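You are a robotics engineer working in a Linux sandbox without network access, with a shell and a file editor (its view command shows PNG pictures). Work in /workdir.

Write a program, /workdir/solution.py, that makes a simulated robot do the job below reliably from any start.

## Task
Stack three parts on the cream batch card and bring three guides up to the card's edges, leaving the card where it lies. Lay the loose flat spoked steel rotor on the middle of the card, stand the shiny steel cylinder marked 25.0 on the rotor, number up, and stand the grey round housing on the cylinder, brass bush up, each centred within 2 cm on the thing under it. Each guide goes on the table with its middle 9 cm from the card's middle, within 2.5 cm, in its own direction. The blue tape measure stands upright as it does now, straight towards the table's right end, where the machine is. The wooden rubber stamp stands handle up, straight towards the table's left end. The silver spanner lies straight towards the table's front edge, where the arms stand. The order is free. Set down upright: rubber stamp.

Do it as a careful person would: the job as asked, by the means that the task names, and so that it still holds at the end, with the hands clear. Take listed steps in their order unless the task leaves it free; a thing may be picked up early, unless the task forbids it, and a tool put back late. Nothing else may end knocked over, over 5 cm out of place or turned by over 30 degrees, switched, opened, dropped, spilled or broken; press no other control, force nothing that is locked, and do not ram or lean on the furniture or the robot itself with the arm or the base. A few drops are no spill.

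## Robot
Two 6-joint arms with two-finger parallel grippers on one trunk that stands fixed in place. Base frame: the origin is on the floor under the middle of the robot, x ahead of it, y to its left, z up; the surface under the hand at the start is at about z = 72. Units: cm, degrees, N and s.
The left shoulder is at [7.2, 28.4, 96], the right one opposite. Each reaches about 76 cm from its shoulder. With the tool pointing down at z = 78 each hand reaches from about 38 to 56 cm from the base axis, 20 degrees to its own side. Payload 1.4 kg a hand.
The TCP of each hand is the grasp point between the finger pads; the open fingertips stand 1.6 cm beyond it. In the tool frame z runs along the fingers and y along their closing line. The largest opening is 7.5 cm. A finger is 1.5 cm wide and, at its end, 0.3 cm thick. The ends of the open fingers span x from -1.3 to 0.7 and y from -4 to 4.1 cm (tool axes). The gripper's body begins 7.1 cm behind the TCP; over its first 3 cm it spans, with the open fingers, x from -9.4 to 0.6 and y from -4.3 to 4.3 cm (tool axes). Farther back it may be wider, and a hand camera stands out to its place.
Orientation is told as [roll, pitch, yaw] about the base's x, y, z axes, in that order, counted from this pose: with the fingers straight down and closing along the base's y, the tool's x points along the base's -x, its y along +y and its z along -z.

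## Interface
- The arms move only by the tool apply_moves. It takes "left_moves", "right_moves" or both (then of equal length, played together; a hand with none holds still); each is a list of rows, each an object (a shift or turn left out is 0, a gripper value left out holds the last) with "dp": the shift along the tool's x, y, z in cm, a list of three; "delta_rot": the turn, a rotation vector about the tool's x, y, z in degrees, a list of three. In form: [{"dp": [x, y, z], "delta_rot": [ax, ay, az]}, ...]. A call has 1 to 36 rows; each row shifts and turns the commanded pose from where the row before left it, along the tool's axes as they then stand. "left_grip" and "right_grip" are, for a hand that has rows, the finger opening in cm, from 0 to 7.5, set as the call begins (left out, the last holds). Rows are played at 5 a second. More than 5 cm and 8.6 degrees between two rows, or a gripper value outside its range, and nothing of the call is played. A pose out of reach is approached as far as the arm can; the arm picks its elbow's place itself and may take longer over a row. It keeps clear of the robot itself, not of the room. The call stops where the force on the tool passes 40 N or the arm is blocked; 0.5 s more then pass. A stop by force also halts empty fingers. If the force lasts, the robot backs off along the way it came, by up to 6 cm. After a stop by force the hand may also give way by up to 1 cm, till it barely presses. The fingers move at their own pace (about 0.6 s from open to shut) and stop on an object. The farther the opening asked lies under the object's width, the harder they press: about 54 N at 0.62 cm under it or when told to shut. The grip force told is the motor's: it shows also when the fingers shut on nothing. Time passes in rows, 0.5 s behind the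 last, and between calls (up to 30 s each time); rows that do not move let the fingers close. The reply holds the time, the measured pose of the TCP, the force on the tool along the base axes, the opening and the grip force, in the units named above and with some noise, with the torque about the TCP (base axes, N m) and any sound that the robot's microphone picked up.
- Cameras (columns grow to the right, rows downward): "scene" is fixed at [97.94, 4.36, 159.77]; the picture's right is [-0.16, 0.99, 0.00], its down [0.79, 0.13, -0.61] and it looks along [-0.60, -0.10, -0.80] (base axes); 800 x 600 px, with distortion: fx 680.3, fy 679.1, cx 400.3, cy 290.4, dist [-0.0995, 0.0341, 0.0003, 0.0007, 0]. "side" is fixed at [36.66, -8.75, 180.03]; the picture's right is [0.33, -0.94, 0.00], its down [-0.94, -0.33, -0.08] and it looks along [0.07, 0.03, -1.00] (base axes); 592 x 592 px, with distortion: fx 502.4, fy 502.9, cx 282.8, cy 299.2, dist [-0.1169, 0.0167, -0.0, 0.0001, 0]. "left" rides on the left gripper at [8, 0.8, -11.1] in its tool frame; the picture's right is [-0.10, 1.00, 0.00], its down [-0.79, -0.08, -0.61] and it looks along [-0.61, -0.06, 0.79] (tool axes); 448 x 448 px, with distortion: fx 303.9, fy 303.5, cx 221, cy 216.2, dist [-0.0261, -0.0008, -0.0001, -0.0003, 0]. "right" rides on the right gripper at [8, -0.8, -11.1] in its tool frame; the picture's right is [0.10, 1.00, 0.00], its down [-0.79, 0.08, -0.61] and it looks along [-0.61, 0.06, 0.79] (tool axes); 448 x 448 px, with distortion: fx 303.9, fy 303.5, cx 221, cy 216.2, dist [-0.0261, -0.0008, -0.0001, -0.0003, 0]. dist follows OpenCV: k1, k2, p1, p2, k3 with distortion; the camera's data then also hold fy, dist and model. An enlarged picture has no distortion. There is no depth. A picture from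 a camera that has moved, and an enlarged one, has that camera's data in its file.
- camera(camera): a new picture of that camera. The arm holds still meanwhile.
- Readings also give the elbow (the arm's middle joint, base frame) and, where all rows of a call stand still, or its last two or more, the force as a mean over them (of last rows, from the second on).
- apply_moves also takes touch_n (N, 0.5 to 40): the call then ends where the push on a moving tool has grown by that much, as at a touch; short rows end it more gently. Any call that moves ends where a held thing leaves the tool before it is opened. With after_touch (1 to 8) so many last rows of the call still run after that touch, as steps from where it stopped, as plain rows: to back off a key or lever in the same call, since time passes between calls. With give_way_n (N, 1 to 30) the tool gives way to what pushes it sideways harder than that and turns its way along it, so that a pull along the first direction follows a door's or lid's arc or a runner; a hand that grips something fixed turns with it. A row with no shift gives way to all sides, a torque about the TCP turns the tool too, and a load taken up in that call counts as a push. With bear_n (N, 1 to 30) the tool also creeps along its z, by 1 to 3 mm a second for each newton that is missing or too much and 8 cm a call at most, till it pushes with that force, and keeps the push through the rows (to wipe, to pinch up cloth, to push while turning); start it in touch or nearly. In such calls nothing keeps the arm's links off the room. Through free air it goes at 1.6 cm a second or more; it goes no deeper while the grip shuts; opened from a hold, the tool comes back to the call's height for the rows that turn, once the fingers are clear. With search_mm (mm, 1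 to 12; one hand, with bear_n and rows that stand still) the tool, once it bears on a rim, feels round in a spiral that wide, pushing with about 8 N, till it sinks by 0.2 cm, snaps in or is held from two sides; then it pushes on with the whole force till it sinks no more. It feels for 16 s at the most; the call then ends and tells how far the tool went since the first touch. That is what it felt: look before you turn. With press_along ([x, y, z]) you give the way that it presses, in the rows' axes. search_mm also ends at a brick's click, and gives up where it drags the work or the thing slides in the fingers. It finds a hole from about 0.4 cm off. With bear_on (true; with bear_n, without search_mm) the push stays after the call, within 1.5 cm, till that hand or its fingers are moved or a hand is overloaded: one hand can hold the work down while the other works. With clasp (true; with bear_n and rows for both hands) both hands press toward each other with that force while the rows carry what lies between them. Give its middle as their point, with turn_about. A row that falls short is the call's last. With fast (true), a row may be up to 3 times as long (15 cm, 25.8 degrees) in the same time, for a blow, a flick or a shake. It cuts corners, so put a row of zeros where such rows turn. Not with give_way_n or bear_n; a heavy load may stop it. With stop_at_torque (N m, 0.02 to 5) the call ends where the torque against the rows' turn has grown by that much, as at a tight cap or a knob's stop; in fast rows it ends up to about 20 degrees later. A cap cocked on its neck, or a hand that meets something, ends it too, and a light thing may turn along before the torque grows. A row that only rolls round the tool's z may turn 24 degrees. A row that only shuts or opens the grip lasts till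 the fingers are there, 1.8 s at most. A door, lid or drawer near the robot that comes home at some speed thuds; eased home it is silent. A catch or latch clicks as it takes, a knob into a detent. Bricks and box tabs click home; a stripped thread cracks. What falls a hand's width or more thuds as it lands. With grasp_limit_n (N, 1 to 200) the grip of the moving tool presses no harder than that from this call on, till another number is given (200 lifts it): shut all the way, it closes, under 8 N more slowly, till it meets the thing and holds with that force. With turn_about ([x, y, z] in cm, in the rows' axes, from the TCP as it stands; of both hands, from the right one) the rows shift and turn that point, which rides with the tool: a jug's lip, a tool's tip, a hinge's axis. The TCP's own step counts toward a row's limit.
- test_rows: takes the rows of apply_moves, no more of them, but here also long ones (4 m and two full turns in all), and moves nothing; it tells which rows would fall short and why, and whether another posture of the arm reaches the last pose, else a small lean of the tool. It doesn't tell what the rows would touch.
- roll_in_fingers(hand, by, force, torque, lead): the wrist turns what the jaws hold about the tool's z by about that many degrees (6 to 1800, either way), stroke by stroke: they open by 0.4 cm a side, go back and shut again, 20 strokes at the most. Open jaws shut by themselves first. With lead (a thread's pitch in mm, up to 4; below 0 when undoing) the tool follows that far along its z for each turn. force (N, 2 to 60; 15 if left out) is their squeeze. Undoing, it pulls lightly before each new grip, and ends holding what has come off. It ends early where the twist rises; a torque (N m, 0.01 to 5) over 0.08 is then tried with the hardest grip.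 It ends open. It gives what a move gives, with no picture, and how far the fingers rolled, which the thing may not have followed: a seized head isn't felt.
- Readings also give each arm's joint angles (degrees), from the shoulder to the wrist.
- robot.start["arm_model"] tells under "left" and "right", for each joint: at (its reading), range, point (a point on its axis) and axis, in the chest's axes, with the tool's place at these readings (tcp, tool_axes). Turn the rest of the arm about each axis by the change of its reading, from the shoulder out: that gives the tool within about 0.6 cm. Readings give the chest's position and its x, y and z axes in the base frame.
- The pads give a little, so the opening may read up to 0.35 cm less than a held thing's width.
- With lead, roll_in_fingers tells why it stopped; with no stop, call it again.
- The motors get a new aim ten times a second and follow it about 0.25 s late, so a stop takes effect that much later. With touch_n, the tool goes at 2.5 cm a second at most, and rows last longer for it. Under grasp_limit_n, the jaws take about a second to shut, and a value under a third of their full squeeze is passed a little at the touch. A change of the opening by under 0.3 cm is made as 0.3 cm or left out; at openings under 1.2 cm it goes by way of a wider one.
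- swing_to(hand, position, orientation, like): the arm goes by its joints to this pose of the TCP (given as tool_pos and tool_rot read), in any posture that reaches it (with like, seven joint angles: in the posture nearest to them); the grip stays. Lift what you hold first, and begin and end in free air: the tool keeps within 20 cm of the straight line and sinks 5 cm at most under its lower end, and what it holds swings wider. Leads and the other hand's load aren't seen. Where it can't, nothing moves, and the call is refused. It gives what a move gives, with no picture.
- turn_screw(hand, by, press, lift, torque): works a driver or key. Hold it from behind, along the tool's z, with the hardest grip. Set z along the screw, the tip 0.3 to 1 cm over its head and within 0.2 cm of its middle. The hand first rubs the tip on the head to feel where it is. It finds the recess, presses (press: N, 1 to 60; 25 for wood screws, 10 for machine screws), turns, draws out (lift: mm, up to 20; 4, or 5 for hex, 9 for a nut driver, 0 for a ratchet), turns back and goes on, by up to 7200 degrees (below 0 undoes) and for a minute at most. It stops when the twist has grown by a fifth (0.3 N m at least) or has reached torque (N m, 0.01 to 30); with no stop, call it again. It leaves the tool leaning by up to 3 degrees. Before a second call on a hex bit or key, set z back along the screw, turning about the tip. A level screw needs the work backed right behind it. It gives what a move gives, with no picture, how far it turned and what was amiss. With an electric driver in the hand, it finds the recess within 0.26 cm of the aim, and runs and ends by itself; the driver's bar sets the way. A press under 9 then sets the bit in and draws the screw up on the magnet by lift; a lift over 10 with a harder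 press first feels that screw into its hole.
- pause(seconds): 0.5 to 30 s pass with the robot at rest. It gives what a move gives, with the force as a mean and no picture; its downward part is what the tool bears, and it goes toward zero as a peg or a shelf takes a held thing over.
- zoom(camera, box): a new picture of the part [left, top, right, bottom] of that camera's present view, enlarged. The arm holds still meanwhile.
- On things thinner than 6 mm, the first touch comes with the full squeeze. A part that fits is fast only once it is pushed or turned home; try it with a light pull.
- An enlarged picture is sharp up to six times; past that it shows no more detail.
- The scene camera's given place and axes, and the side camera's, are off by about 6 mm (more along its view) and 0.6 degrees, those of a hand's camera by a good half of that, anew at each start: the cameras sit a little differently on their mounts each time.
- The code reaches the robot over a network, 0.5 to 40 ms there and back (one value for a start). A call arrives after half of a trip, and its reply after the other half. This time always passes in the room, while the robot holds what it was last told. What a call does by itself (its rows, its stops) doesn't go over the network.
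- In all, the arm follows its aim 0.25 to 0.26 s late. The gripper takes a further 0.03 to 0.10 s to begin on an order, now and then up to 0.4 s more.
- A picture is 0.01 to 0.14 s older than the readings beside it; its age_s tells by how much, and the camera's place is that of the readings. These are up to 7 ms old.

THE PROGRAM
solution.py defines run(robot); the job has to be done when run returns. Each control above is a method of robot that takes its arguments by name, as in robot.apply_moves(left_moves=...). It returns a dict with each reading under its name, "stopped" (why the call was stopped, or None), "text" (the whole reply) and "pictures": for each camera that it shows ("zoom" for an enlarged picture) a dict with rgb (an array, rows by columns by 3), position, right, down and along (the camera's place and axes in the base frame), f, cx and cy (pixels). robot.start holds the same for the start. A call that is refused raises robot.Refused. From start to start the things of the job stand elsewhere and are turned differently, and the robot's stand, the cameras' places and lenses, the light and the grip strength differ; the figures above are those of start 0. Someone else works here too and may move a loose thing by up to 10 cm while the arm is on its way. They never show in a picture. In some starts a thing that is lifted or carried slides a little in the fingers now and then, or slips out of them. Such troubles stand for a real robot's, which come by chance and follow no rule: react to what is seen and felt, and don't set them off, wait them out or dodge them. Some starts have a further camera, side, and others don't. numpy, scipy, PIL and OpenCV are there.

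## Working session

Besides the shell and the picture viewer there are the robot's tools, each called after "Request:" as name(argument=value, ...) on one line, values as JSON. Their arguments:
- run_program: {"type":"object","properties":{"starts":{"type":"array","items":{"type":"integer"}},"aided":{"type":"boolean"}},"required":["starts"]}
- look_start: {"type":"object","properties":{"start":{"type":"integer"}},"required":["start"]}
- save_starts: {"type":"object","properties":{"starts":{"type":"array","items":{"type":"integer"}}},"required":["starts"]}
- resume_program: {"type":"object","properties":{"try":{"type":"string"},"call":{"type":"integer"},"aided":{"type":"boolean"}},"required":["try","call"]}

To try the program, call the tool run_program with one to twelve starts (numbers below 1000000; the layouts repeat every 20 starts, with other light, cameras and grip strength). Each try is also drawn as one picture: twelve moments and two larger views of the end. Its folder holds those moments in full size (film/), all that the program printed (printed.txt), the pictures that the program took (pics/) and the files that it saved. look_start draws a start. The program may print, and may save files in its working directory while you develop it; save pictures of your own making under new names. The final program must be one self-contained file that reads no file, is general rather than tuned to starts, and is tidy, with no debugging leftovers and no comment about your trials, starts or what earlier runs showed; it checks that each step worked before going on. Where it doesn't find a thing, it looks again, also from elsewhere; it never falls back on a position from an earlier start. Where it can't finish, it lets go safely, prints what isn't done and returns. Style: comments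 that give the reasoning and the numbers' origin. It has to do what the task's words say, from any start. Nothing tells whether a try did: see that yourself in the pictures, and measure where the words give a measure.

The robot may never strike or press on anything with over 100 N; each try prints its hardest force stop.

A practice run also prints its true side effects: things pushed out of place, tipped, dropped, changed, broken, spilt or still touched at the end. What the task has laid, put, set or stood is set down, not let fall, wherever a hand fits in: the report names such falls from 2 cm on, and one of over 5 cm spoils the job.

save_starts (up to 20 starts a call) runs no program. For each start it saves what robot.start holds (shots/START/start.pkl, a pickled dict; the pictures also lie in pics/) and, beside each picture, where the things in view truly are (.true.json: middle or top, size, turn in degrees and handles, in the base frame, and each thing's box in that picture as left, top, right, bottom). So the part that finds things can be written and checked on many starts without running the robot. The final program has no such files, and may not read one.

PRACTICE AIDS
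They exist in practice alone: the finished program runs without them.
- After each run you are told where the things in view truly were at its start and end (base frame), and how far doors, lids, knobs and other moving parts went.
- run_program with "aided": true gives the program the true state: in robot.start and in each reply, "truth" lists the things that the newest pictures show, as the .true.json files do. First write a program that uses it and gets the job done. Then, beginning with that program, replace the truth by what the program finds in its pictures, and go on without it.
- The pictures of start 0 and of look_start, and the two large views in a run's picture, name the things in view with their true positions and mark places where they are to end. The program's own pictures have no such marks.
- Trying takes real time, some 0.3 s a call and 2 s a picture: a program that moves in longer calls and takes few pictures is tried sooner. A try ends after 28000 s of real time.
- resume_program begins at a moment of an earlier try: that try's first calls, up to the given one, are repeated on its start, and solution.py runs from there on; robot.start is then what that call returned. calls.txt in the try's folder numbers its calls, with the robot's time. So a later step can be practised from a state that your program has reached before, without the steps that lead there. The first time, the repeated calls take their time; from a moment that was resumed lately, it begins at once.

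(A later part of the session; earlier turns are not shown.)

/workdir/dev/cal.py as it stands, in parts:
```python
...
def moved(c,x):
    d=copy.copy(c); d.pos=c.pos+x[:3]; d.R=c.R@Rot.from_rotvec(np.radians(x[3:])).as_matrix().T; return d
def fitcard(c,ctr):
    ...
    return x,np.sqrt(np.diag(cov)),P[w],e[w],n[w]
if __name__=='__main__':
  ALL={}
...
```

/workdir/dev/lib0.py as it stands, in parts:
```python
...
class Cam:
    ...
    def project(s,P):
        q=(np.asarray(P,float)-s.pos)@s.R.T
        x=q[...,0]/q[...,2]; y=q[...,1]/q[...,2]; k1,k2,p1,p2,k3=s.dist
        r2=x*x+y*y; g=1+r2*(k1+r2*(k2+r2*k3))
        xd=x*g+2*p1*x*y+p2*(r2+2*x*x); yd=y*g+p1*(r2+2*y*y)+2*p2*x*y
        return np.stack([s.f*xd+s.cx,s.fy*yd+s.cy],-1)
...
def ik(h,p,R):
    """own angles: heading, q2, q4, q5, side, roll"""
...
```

Request:
run_program(starts=[30,31,32,33,35,36,38,39], aided=true)

```text
start 30: the program ran to its end; ended at 6 s after 22 calls; force stops 0; side effects: none; picture: runs/006_start30/film.png
truly, at the start (base frame, cm): rotor middle [47.5, -35.9, 72.6], turned 18.0 degrees; batch card middle [57.3, -25.1, 72.0], turned -90.0 degrees; setting master middle [54.0, -10.6, 73.2], turned 56.0 degrees; tall housing middle [60.0, -40.5, 73.5], turned -90.0 degrees; tape measure middle [35.2, -39.4, 75.3], turned 0.0 degrees; stores table top [52.0, -5.0, 72.0], turned -90.0 degrees; rubber stamp middle [38.3, 5.5, 75.9], turned 0.0 degrees; spanner middle [45.6, -8.2, 72.4], turned -90.0 degrees; parts scale tare button middle [39.4, 32.0, 73.9], slid to -0.0 (shut 0.0, open 0.2); brass bush middle [60.0, -40.5, 74.3], turned -90.0 degrees; machine cleaner bottle middle [66.0, 19.4, 83.2], turned -150.0 degrees
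truly, at the end (base frame, cm): rotor middle [47.5, -35.9, 72.6], turned 18.0 degrees; batch card middle [57.3, -25.1, 72.0], turned -90.0 degrees; setting master middle [54.0, -10.6, 73.2], turned 56.0 degrees; tall housing middle [60.0, -40.5, 73.5], turned -90.0 degrees; tape measure middle [35.2, -39.4, 75.3], turned 0.0 degrees; stores table top [52.0, -5.0, 72.0], turned -90.0 degrees; rubber stamp middle [38.3, 5.5, 75.9], turned 0.0 degrees; spanner middle [45.6, -8.2, 72.4], turned -90.0 degrees; parts scale tare button middle [39.4, 32.0, 73.9], slid to -0.0 (shut 0.0, open 0.2); parts scale middle [48.0, 37.5, 72.9], turned -90.0 degrees; brass bush middle [60.0, -40.5, 74.3], turned -90.0 degrees
truly, parts that move: parts scale tare button slides from 0 (shut) to 2 (open) mm: -0 at the start, -0 to -0 on the way, -0 at the end

start 31: the program ran to its end; ended at 7 s after 22 calls; force stops 0; side effects: none; picture: runs/006_start31/film.png
truly, at the start (base frame, cm): rotor middle [42.2, -23.4, 72.6], turned -15.0 degrees; batch card middle [51.9, -7.2, 72.0], turned -90.0 degrees; setting master middle [29.4, 8.2, 73.2], turned -142.0 degrees; tall housing middle [50.0, -35.6, 73.5], turned -90.0 degrees; tape measure middle [27.2, -41.9, 75.3], turned 0.0 degrees; stores table top [42.0, -5.0, 72.0], turned -90.0 degrees; rubber stamp middle [27.1, 16.9, 75.9], turned 0.0 degrees; spanner middle [24.6, -18.8, 72.4], turned -90.0 degrees; brass bush middle [50.0, -35.6, 74.3], turned -90.0 degrees; machine cleaner bottle middle [56.0, 24.4, 83.2], turned -150.0 degrees; parts scale tare button middle [29.4, 36.9, 73.9], slid to -0.0 (shut 0.0, open 0.2); machine cleaner bottle trigger middle [58.7, 26.0, 90.0], turned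 to -0.0 degrees (shut 0.0, open 20.0)
truly, at the end (base frame, cm): rotor middle [42.2, -23.4, 72.6], turned -15.0 degrees; batch card middle [51.9, -7.2, 72.0], turned -90.0 degrees; setting master middle [29.4, 8.2, 73.2], turned -142.0 degrees; tall housing middle [50.0, -35.6, 73.5], turned -90.0 degrees; tape measure middle [27.2, -41.9, 75.3], turned 0.0 degrees; stores table top [42.0, -5.0, 72.0], turned -90.0 degrees; rubber stamp middle [27.1, 16.9, 75.9], turned 0.0 degrees; spanner middle [24.6, -18.8, 72.4], turned -90.0 degrees; parts scale tare button middle [29.4, 36.9, 73.9], slid to -0.0 (shut 0.0, open 0.2); parts scale middle [38.0, 42.4, 72.9], turned -90.0 degrees; brass bush middle [50.0, -35.6, 74.3], turned -90.0 degrees; machine cleaner bottle trigger middle [58.7, 26.0, 90.0], turned to -0.0 degrees (shut 0.0, open 20.0); machine cleaner bottle middle [56.0, 24.4, 83.2], turned -150.0 degrees
truly, parts that move: parts scale tare button slides from 0 (shut) to 2 (open) mm: -0 at the start, -0 to -0 on the way, -0 at the end; machine cleaner bottle trigger turns from 0 (shut) to 20 (open) degrees: -0 at the start, -0 to -0 on the way, -0 at the end

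start 32: the program ran to its end; ended at 6 s after 22 calls; force stops 0; side effects: none; picture: runs/006_start32/film.png
truly, at the start (base frame, cm): rotor middle [48.7, -18.2, 72.6], turned 144.0 degrees; batch card middle [55.1, -4.6, 72.0], turned -90.0 degrees; setting master middle [43.8, -9.5, 73.2], turned -32.0 degrees; tall housing middle [55.0, -35.8, 73.5], turned -90.0 degrees; tape measure middle [42.8, -36.5, 75.3], turned 0.0 degrees; stores table top [47.0, 0.0, 72.0], turned -90.0 degrees; rubber stamp middle [52.3, 14.0, 75.9], turned 0.0 degrees; spanner middle [36.1, -12.1, 72.4], turned -90.0 degrees; parts scale tare button middle [34.4, 36.7, 73.9], slid to -0.0 (shut 0.0, open 0.2); machine cleaner bottle middle [61.0, 24.2, 83.2], turned -150.0 degrees; brass bush middle [55.0, -35.8, 74.3], turned -90.0 degrees; machine cleaner bottle trigger middle [63.7, 25.7, 90.0], turned to -0.0 degrees (shut 0.0, open 20.0); parts scale middle [43.0, 42.2, 72.9], turned -90.0 degrees
truly, at the end (base frame, cm): rotor middle [48.7, -18.2, 72.6], turned 144.0 degrees; batch card middle [55.1, -4.6, 72.0], turned -90.0 degrees; setting master middle [43.8, -9.5, 73.2], turned -32.0 degrees; tall housing middle [55.0, -35.8, 73.5], turned -90.0 degrees; tape measure middle [42.8, -36.5, 75.3], turned 0.0 degrees; stores table top [47.0, 0.0, 72.0], turned -90.0 degrees; rubber stamp middle [52.3, 14.0, 75.9], turned 0.0 degrees; spanner middle [36.1, -12.1, 72.4], turned -90.0 degrees; parts scale tare button middle [34.4, 36.7, 73.9], slid to -0.0 (shut 0.0, open 0.2); parts scale middle [43.0, 42.2, 72.9], turned -90.0 degrees; brass bush middle [55.0, -35.8, 74.3], turned -90.0 degrees
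truly, parts that move: parts scale tare button slides from 0 (shut) to 2 (open) mm: -0 at the start, -0 to -0 on the way, -0 at the end; machine cleaner bottle trigger turns from 0 (shut) to 20 (open) degrees: -0 at the start, -0 to -0 on the way, -0 at the end

start 33: the program ran to its end; ended at 6 s after 22 calls; force stops 0; side effects: none; picture: runs/006_start33/film.png
truly, at the start (base frame, cm): rotor middle [46.5, -29.5, 72.6], turned 110.0 degrees; batch card middle [61.0, -11.0, 72.0], turned -90.0 degrees; setting master middle [46.0, -8.0, 73.2], turned 0.0 degrees; tall housing middle [55.0, -42.5, 73.5], turned -90.0 degrees; tape measure middle [31.2, -32.6, 75.3], turned 0.0 degrees; stores table top [47.0, -5.0, 72.0], turned -90.0 degrees; rubber stamp middle [30.1, 12.1, 75.9], turned 0.0 degrees; spanner middle [34.0, -20.3, 72.4], turned -90.0 degrees; parts scale tare button middle [34.4, 30.0, 73.9], slid to -0.0 (shut 0.0, open 0.2); machine cleaner bottle middle [61.0, 17.5, 83.2], turned -150.0 degrees; machine cleaner bottle trigger middle [63.7, 19.0, 90.0], turned to -0.0 degrees (shut 0.0, open 20.0); brass bush middle [55.0, -42.5, 74.3], turned -90.0 degrees; parts scale middle [43.0, 35.5, 72.9], turned -90.0 degrees
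truly, at the end (base frame, cm): rotor middle [46.5, -29.5, 72.6], turned 110.0 degrees; batch card middle [61.0, -11.0, 72.0], turned -90.0 degrees; setting master middle [46.0, -8.0, 73.2], turned 0.0 degrees; tall housing middle [55.0, -42.5, 73.5], turned -90.0 degrees; tape measure middle [31.2, -32.6, 75.3], turned 0.0 degrees; stores table top [47.0, -5.0, 72.0], turned -90.0 degrees; rubber stamp middle [30.1, 12.1, 75.9], turned 0.0 degrees; spanner middle [34.0, -20.3, 72.4], turned -90.0 degrees; parts scale tare button middle [34.4, 30.0, 73.9], slid to -0.0 (shut 0.0, open 0.2); parts scale middle [43.0, 35.5, 72.9], turned -90.0 degrees; brass bush middle [55.0, -42.5, 74.3], turned -90.0 degrees
truly, parts that move: parts scale tare button slides from 0 (shut) to 2 (open) mm: -0 at the start, -0 to -0 on the way, -0 at the end; machine cleaner bottle trigger turns from 0 (shut) to 20 (open) degrees: -0 at the start, -0 to -0 on the way, -0 at the end

start 35: the program ran to its end; ended at 6 s after 22 calls; force stops 0; side effects: none; picture: runs/006_start35/film.png
truly, at the start (base frame, cm): rotor middle [34.6, -18.6, 72.6], turned 74.0 degrees; batch card middle [56.7, -16.0, 72.0], turned -90.0 degrees; setting master middle [37.3, 7.6, 73.2], turned 49.0 degrees; tall housing middle [50.0, -30.1, 73.5], turned -90.0 degrees; tape measure middle [39.5, -25.8, 75.3], turned 0.0 degrees; stores table top [42.0, 0.0, 72.0], turned -90.0 degrees; rubber stamp middle [33.4, 18.2, 75.9], turned 0.0 degrees; spanner middle [40.9, -10.8, 72.4], turned -90.0 degrees; brass bush middle [50.0, -30.1, 74.3], turned -90.0 degrees; machine cleaner bottle middle [56.0, 29.9, 83.2], turned -150.0 degrees; machine cleaner bottle trigger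 middle [58.7, 31.4, 90.0], turned to -0.0 degrees (shut 0.0, open 20.0)
truly, at the end (base frame, cm): rotor middle [34.6, -18.6, 72.6], turned 74.0 degrees; batch card middle [56.7, -16.0, 72.0], turned -90.0 degrees; setting master middle [37.3, 7.6, 73.2], turned 49.0 degrees; tall housing middle [50.0, -30.1, 73.5], turned -90.0 degrees; tape measure middle [39.5, -25.8, 75.3], turned 0.0 degrees; stores table top [42.0, 0.0, 72.0], turned -90.0 degrees; rubber stamp middle [33.4, 18.2, 75.9], turned 0.0 degrees; spanner middle [40.9, -10.8, 72.4], turned -90.0 degrees; parts scale tare button middle [29.4, 42.4, 73.9], slid to -0.0 (shut 0.0, open 0.2); parts scale middle [38.0, 47.9, 72.9], turned -90.0 degrees; brass bush middle [50.0, -30.1, 74.3], turned -90.0 degrees; machine cleaner bottle trigger middle [58.7, 31.4, 90.0], turned to -0.0 degrees (shut 0.0, open 20.0); machine cleaner bottle middle [56.0, 29.9, 83.2], turned -150.0 degrees
truly, parts that move: machine cleaner bottle trigger turns from 0 (shut) to 20 (open) degrees: -0 at the start, -0 to -0 on the way, -0 at the end; parts scale tare button slides from 0 (shut) to 2 (open) mm: -0 at the start, -0 to -0 on the way, -0 at the end

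start 36: the program ran to its end; ended at 7 s after 22 calls; force stops 0; side effects: none; picture: runs/006_start36/film.png
truly, at the start (base frame, cm): rotor middle [38.2, -27.7, 72.6], turned 82.0 degrees; batch card middle [57.2, -15.2, 72.0], turned -90.0 degrees; setting master middle [29.1, -1.5, 73.2], turned -24.0 degrees; tall housing middle [50.0, -46.6, 73.5], turned -90.0 degrees; tape measure middle [42.0, -36.3, 75.3], turned 0.0 degrees; stores table top [42.0, -5.0, 72.0], turned -90.0 degrees; rubber stamp middle [44.9, -9.7, 75.9], turned 0.0 degrees; spanner middle [28.6, -31.5, 72.4], turned -90.0 degrees; brass bush middle [50.0, -46.6, 74.3], turned -90.0 degrees; parts scale tare button middle [29.4, 25.9, 73.9], slid to -0.0 (shut 0.0, open 0.2); machine cleaner bottle middle [56.0, 13.4, 83.2], turned -150.0 degrees; machine cleaner bottle trigger middle [58.7, 15.0, 90.0], turned to -0.0 degrees (shut 0.0, open 20.0); parts scale middle [38.0, 31.4, 72.9], turned -90.0 degrees
truly, at the end (base frame, cm): rotor middle [38.2, -27.7, 72.6], turned 82.0 degrees; batch card middle [57.2, -15.2, 72.0], turned -90.0 degrees; setting master middle [29.1, -1.5, 73.2], turned -24.0 degrees; tall housing middle [50.0, -46.6, 73.5], turned -90.0 degrees; tape measure middle [42.0, -36.3, 75.3], turned 0.0 degrees; stores table top [42.0, -5.0, 72.0], turned -90.0 degrees; rubber stamp middle [44.9, -9.7, 75.9], turned 0.0 degrees; spanner middle [28.6, -31.5, 72.4], turned -90.0 degrees; parts scale tare button middle [29.4, 25.9, 73.9], slid to -0.0 (shut 0.0, open 0.2); parts scale middle [38.0, 31.4, 72.9], turned -90.0 degrees; brass bush middle [50.0, -46.6, 74.3], turned -90.0 degrees
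truly, parts that move: parts scale tare button slides from 0 (shut) to 2 (open) mm: -0 at the start, -0 to -0 on the way, -0 at the end; machine cleaner bottle trigger turns from 0 (shut) to 20 (open) degrees: -0 at the start, -0 to -0 on the way, -0 at the end

start 38: the program ran to its end; ended at 6 s after 22 calls; force stops 0; side effects: none; picture: runs/006_start38/film.png
truly, at the start (base frame, cm): rotor middle [46.3, -19.2, 72.6], turned -17.0 degrees; batch card middle [64.1, -4.4, 72.0], turned -90.0 degrees; setting master middle [51.1, -3.0, 73.2], turned 63.0 degrees; tall housing middle [60.0, -35.9, 73.5], turned -90.0 degrees; tape measure middle [51.0, -28.3, 75.3], turned 0.0 degrees; stores table top [52.0, 0.0, 72.0], turned -90.0 degrees; rubber stamp middle [54.3, 8.7, 75.9], turned 0.0 degrees; spanner middle [36.1, -0.9, 72.4], turned -90.0 degrees; parts scale tare button middle [39.4, 36.6, 73.9], slid to -0.0 (shut 0.0, open 0.2); machine cleaner bottle middle [66.0, 24.1, 83.2], turned -150.0 degrees; brass bush middle [60.0, -35.9, 74.3], turned -90.0 degrees; machine cleaner bottle trigger middle [68.7, 25.6, 90.0], turned to -0.0 degrees (shut 0.0, open 20.0); parts scale middle [48.0, 42.1, 72.9], turned -90.0 degrees
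truly, at the end (base frame, cm): rotor middle [46.3, -19.2, 72.6], turned -17.0 degrees; batch card middle [64.1, -4.4, 72.0], turned -90.0 degrees; setting master middle [51.1, -3.0, 73.2], turned 63.0 degrees; tall housing middle [60.0, -35.9, 73.5], turned -90.0 degrees; tape measure middle [51.0, -28.3, 75.3], turned 0.0 degrees; stores table top [52.0, 0.0, 72.0], turned -90.0 degrees; rubber stamp middle [54.3, 8.7, 75.9], turned 0.0 degrees; spanner middle [36.1, -0.9, 72.4], turned -90.0 degrees; parts scale tare button middle [39.4, 36.6, 73.9], slid to -0.0 (shut 0.0, open 0.2); parts scale middle [48.0, 42.1, 72.9], turned -90.0 degrees; brass bush middle [60.0, -35.9, 74.3], turned -90.0 degrees
truly, parts that move: parts scale tare button slides from 0 (shut) to 2 (open) mm: -0 at the start, -0 to -0 on the way, -0 at the end; machine cleaner bottle trigger turns from 0 (shut) to 20 (open) degrees: -0 at the start, -0 to -0 on the way, -0 at the end

start 39: the program ran to its end; ended at 7 s after 22 calls; force stops 0; side effects: none; picture: runs/006_start39/film.png
truly, at the start (base frame, cm): rotor middle [39.8, -39.5, 72.6], turned -104.0 degrees; batch card middle [47.9, -24.2, 72.0], turned -90.0 degrees; setting master middle [39.0, 7.2, 73.2], turned -131.0 degrees; tall housing middle [50.0, -45.8, 73.5], turned -90.0 degrees; tape measure middle [39.0, -31.6, 75.3], turned 0.0 degrees; stores table top [42.0, -5.0, 72.0], turned -90.0 degrees; rubber stamp middle [29.3, 5.5, 75.9], turned 0.0 degrees; spanner middle [26.9, -18.5, 72.4], turned -90.0 degrees; machine cleaner bottle middle [56.0, 14.1, 83.2], turned -150.0 degrees; parts scale tare button middle [29.4, 26.7, 73.9], slid to -0.0 (shut 0.0, open 0.2); machine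 cleaner bottle trigger middle [58.7, 15.7, 90.0], turned to -0.0 degrees (shut 0.0, open 20.0); brass bush middle [50.0, -45.8, 74.3], turned -90.0 degrees; parts scale middle [38.0, 32.2, 72.9], turned -90.0 degrees
truly, at the end (base frame, cm): rotor middle [39.8, -39.5, 72.6], turned -104.0 degrees; batch card middle [47.9, -24.2, 72.0], turned -90.0 degrees; setting master middle [39.0, 7.2, 73.2], turned -131.0 degrees; tall housing middle [50.0, -45.8, 73.5], turned -90.0 degrees; tape measure middle [39.0, -31.6, 75.3], turned 0.0 degrees; stores table top [42.0, -5.0, 72.0], turned -90.0 degrees; rubber stamp middle [29.3, 5.5, 75.9], turned 0.0 degrees; spanner middle [26.9, -18.5, 72.4], turned -90.0 degrees; parts scale tare button middle [29.4, 26.7, 73.9], slid to -0.0 (shut 0.0, open 0.2); parts scale middle [38.0, 32.2, 72.9], turned -90.0 degrees; brass bush middle [50.0, -45.8, 74.3], turned -90.0 degrees
truly, parts that move: parts scale tare button slides from 0 (shut) to 2 (open) mm: -0 at the start, -0 to -0 on the way, -0 at the end; machine cleaner bottle trigger turns from 0 (shut) to 20 (open) degrees: -0 at the start, -0 to -0 on the way, -0 at the end
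```

```bash
cd /workdir; mkdir -p data; for d in runs/005_start* runs/006_start*; do s=${d##*start}; mv $d/data.pkl data/$s.pkl; done; cat > dev/geo.py <<'E'
import sys; sys.path.insert(0,'dev')
from cal import *
def load(s): return pickle.load(open(f'data/{s}.pkl','rb'))
def brass(c,P):
    im=c.rgb.astype(float); uv=c.project(P); k=c.f/np.linalg.norm(c.pos-P)
    yy,xx=np.mgrid[:im.shape[0],:im.shape[1]]
    m=(np.hypot(xx-uv[0],yy-uv[1])<3.5*k)&(im[...,0]-im[...,2]>25)
    g=im[...,1]; m&=g>0.8*np.percentile(g[m],70)
    h=cv2.convexHull(np.c_[xx[m],yy[m]].astype(np.int32)); M=cv2.moments(h); return np.array([M['m10'],M['m01']])/M['m00']
def calib(D):
    T=D['T']; cc=Cam(D['zooms']['batch card']); ch=Cam(D['zooms']['tall housing'])
    ctr=np.array(T['batch card']['centre']); 
    r=fitcard(cc,ctr)
    B=np.array(T['tall housing']['centre']); B[2]=74.93; b=brass(ch,B)
    f=lambda x:np.r_[((moved(cc,x).project(r[2])-r[3])*r[4]).sum(1)/3,(moved(ch,x).project(B)-b),x[:3]/.6,x[3:]/.6]
    return least_squares(f,np.zeros(6),loss='soft_l1').x
def plane(c,o,u,v,ur,vr,S):
    U,V=np.meshgrid(np.arange(*ur,1/S),np.arange(vr[1],vr[0],-1/S)); uv=c.project(o+U[...,None]*np.array(u)+V[...,None]*np.array(v)).astype(np.float32)
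    im=cv2.remap(c.rgb[...,::-1].copy(),uv[...,0],uv[...,1],2); im=(255*(im/255.)**0.7).astype(np.uint8); g=im.copy()
    for a in range(int(np.ceil(ur[0])),int(ur[1])+1):
        p=int((a-ur[0])*S); cv2.line(g,(p,0),(p,9999),(0,0,255) if a==0 else (0,255,255),1); cv2.putText(im,str(a),(p+2,12),0,.4,(0,0,255))
    for a in range(int(np.ceil(vr[0])),int(vr[1])+1):
        p=int((vr[1]-a)*S); cv2.line(g,(0,p),(9999,p),(0,0,255) if a==0 else (0,255,255),1); cv2.putText(im,str(a),(2,p-2),0,.4,(0,0,255))
    return cv2.addWeighted(im,.7,g,.3,0)
if __name__=='__main__':
    X={}
    for s in [int(f[:-4]) for f in sorted(__import__('os').listdir('data'))]:
        D=load(s)
        try: X[s]=calib(D); print(s,X[s].round(2),'side' in D)
        except Exception as e: print(s,'fail',e)
    pickle.dump(X,open('dev/scenecal.pkl','wb'))
E
python3 dev/geo.py
```

```text
20 [-0.7   0.82 -0.16  0.49  0.42 -0.17] True
21 [-0.18  0.52  0.35 -0.42  0.38 -0.72] True
22 [ 0.22  0.61  1.17 -0.03 -0.05 -0.25] True
23 [-0.22 -0.29 -0.71 -0.53  0.24  0.6 ] True
24 [ 0.41  0.18  0.28 -0.71  0.29 -0.08] True
25 fail 'NoneType' object is not subscriptable
26 [ 0.33 -0.17  0.22  0.06 -0.27  0.39] True
27 [-0.17  0.35  0.95  0.14  0.33 -0.21] True
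28 [-0.04 -0.3  -0.36 -0.65  0.03  0.23] True
29 [-0.43 -0.2  -0.19 -0.09  0.4  -0.02] True
30 [-0.39 -0.14 -0.08 -0.25  0.27 -0.02] True
31 [-0.03  0.14 -0.22 -0.03 -0.14  0.16] True
32 [-0.49 -0.03 -0.21 -0.25  0.15  0.34] True
33 [-0.49  0.08 -0.71 -0.1  -0.05 -0.18] True
35 [ 0.44  0.05  0.33 -0.4   0.25  0.32] True
36 [ 0.13  0.08 -0.94  0.46  0.04 -0.57] True
38 [-0.16  0.18 -1.18 -0.57 -0.07 -0.4 ] True
39 [ 0.18 -0.04  0.3  -0.15 -0.17  0.61] True
```

```bash
cd /workdir; cat > dev/geo2.py <<'E'
import sys; sys.path.insert(0,'dev')
from geo import *
X=pickle.load(open('dev/scenecal.pkl','rb'))
def V(s,n):
    D=load(s); return moved(Cam(D['zooms'][n]),X[s]),np.array([*D['T'][n]['centre'][:2],72.])
ex,ey,ez=np.eye(3); S=45
ims=[]
c,o=V(32,'tape measure'); ims.append(plane(c,o+1.3*ey,ex,ez,(-5,5),(-1,9),S))
c,o=V(32,'rubber stamp'); ims.append(plane(c,o+1.3*ey,ex,ez,(-5,5),(-1,9),S))
c,o=V(36,'rubber stamp'); ims.append(plane(c,o+2.9*ex,ey,ez,(-5,5),(-1,9),S))
c,o=V(36,'tape measure'); ims.append(plane(c,o+3.4*ex,ey,ez,(-5,5),(-1,9),S))
r1=np.hstack(ims); ims=[]
c,o=V(29,'spanner'); ims.append(plane(c,o+.55*ez,ey,-ex,(-10,10),(-2.5,2.5),S))
c,o=V(36,'spanner'); ims=[np.vstack([ims[0],plane(c,o+.55*ez,ey,-ex,(-10,10),(-2.5,2.5),S)])]
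c,o=V(29,'rotor'); ims.append(plane(c,o+.8*ez,ey,-ex,(-3.34,3.33),(-3.34,3.33),S*1.5)[:450,:450])
c,o=V(29,'tall housing'); ims.append(plane(c,o+2.1*ez,ey,-ex,(-3.34,3.33),(-3.34,3.33),S*1.5)[:450,:450])
cv2.imwrite('dev/a.png',np.vstack([r1,np.hstack(ims)]))
E
python3 dev/geo2.py
```

```text
(no output)
```

View /workdir/dev/a.png

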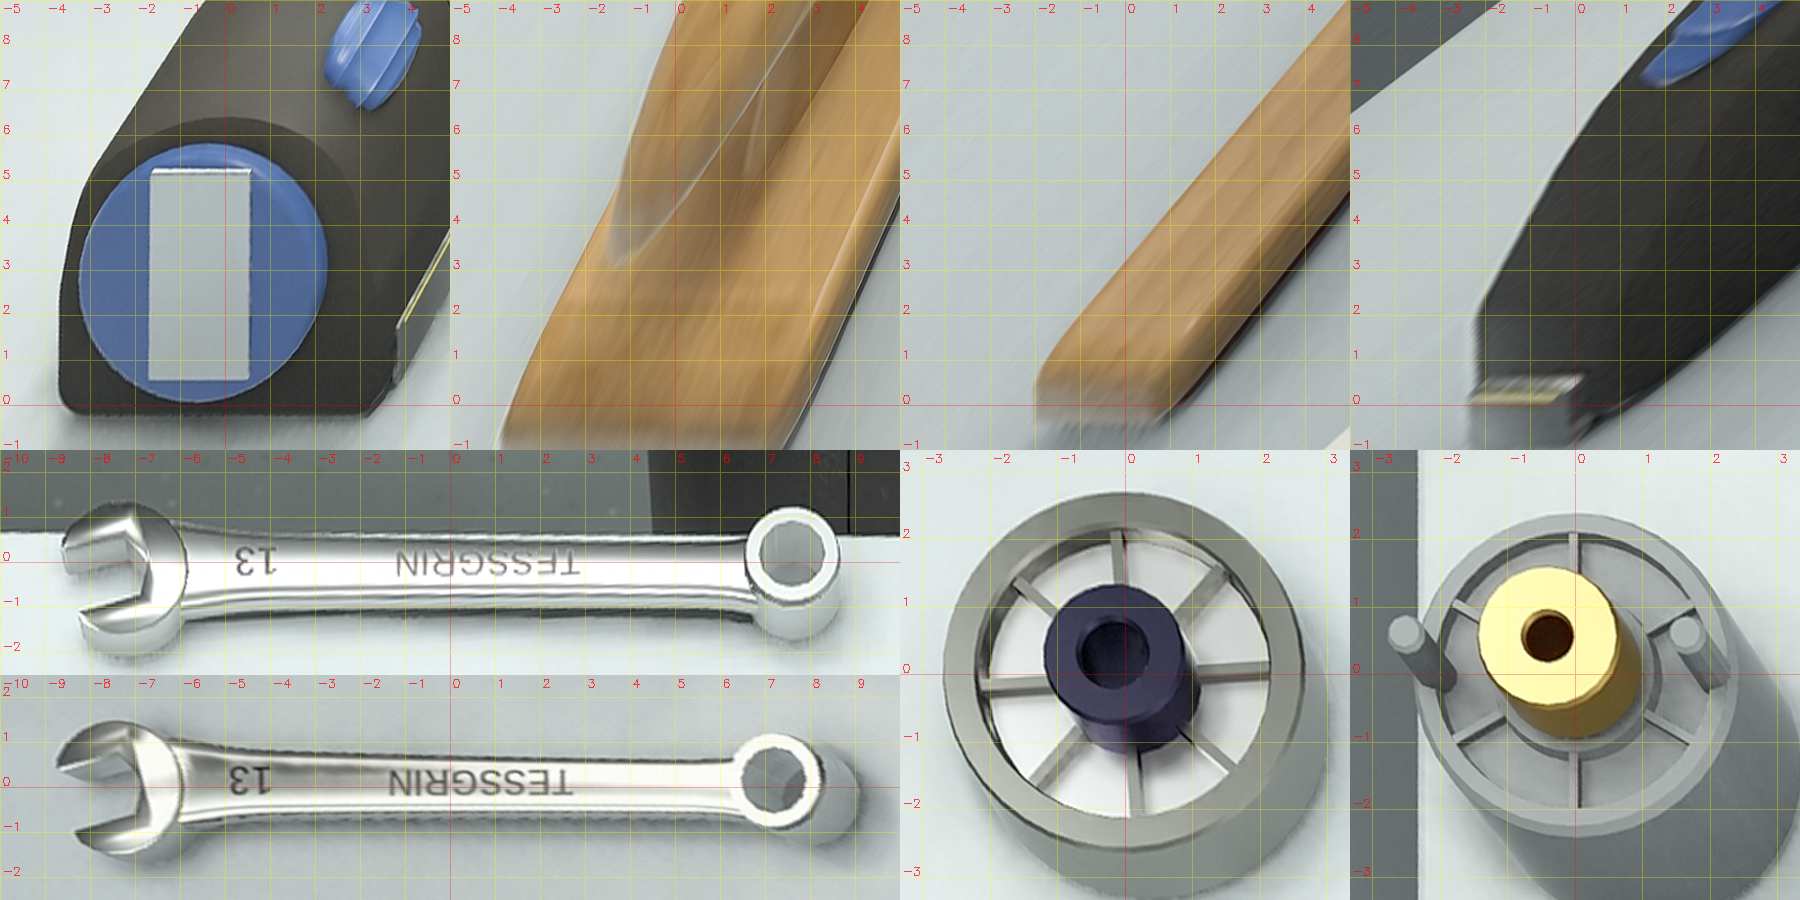

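```bash
cd /workdir; cat > dev/lag.py <<'E'
import sys; sys.path.insert(0,'dev')
from lib0 import *
for s in (1,2,5,12):
    D=pickle.load(open(f'runs/004_start{s}/cal.pkl','rb'))
    for h in ('right','left'):
        O=[o for o in D['out'] if o['h']==h]
        qc=np.array([ik(h,o['cp'],o['cR']) for o in O]); qm=np.array([ik(h,o['p'],o['R']) for o in O])
        d=np.diff(qc,axis=0); lag=(qm-qc)[1:]; out=[]
        for j in range(6):
            m=np.abs(d[:,j])>6
            if m.sum()<3: out.append('   -   '); continue
            A=np.c_[np.sign(d[m,j]),np.ones(m.sum())]; c=np.linalg.lstsq(A,lag[m,j],rcond=None)[0]
            out.append('%.2f/%+.2f(%.2f)'%(-c[0],c[1],np.std(lag[m,j]-A@c)))
        print(s,h[0],' '.join(out))
E
python3 dev/lag.py
```

```text
1 r 0.17/+0.05(0.10) 0.78/-0.15(0.25) 0.54/+0.33(0.28) 0.32/-0.24(0.29) 0.33/+0.32(0.18) 0.28/+0.13(0.16)
1 l    -    0.91/-0.27(0.19) 0.52/+0.33(0.28) 0.38/-0.41(0.35) 0.20/-0.50(0.23) 0.28/+0.09(0.13)
2 r 0.19/+0.17(0.12) 0.67/+0.16(0.32) 0.42/-0.18(0.45) 0.24/+0.14(0.24) 0.22/-0.37(0.16) 0.21/+0.12(0.18)
2 l 0.33/-0.10(0.03) 0.91/-0.31(0.41) 0.25/+0.54(0.67) 0.16/-0.56(0.33) 0.29/-0.41(0.29) 0.28/+0.13(0.15)
5 r 0.16/-0.13(0.08) 0.69/-0.10(0.34) 0.47/+0.06(0.58) 0.38/+0.04(0.46) 0.27/+0.34(0.15) 0.36/+0.06(0.13)
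5 l    -    0.83/+0.03(0.23) 0.48/+0.17(0.44) 0.33/-0.39(0.36) 0.48/+0.07(0.08) 0.43/+0.42(0.20)
12 r 0.18/-0.03(0.13) 0.90/-0.27(0.26) 0.64/+0.37(0.52) 0.37/-0.42(0.46) 0.27/+0.16(0.14) 0.38/+0.10(0.13)
12 l    -    1.18/-0.35(0.13) 0.62/+0.76(0.77) 0.46/-0.65(0.42) 0.31/-0.64(0.09) 0.39/+0.05(0.11)
```

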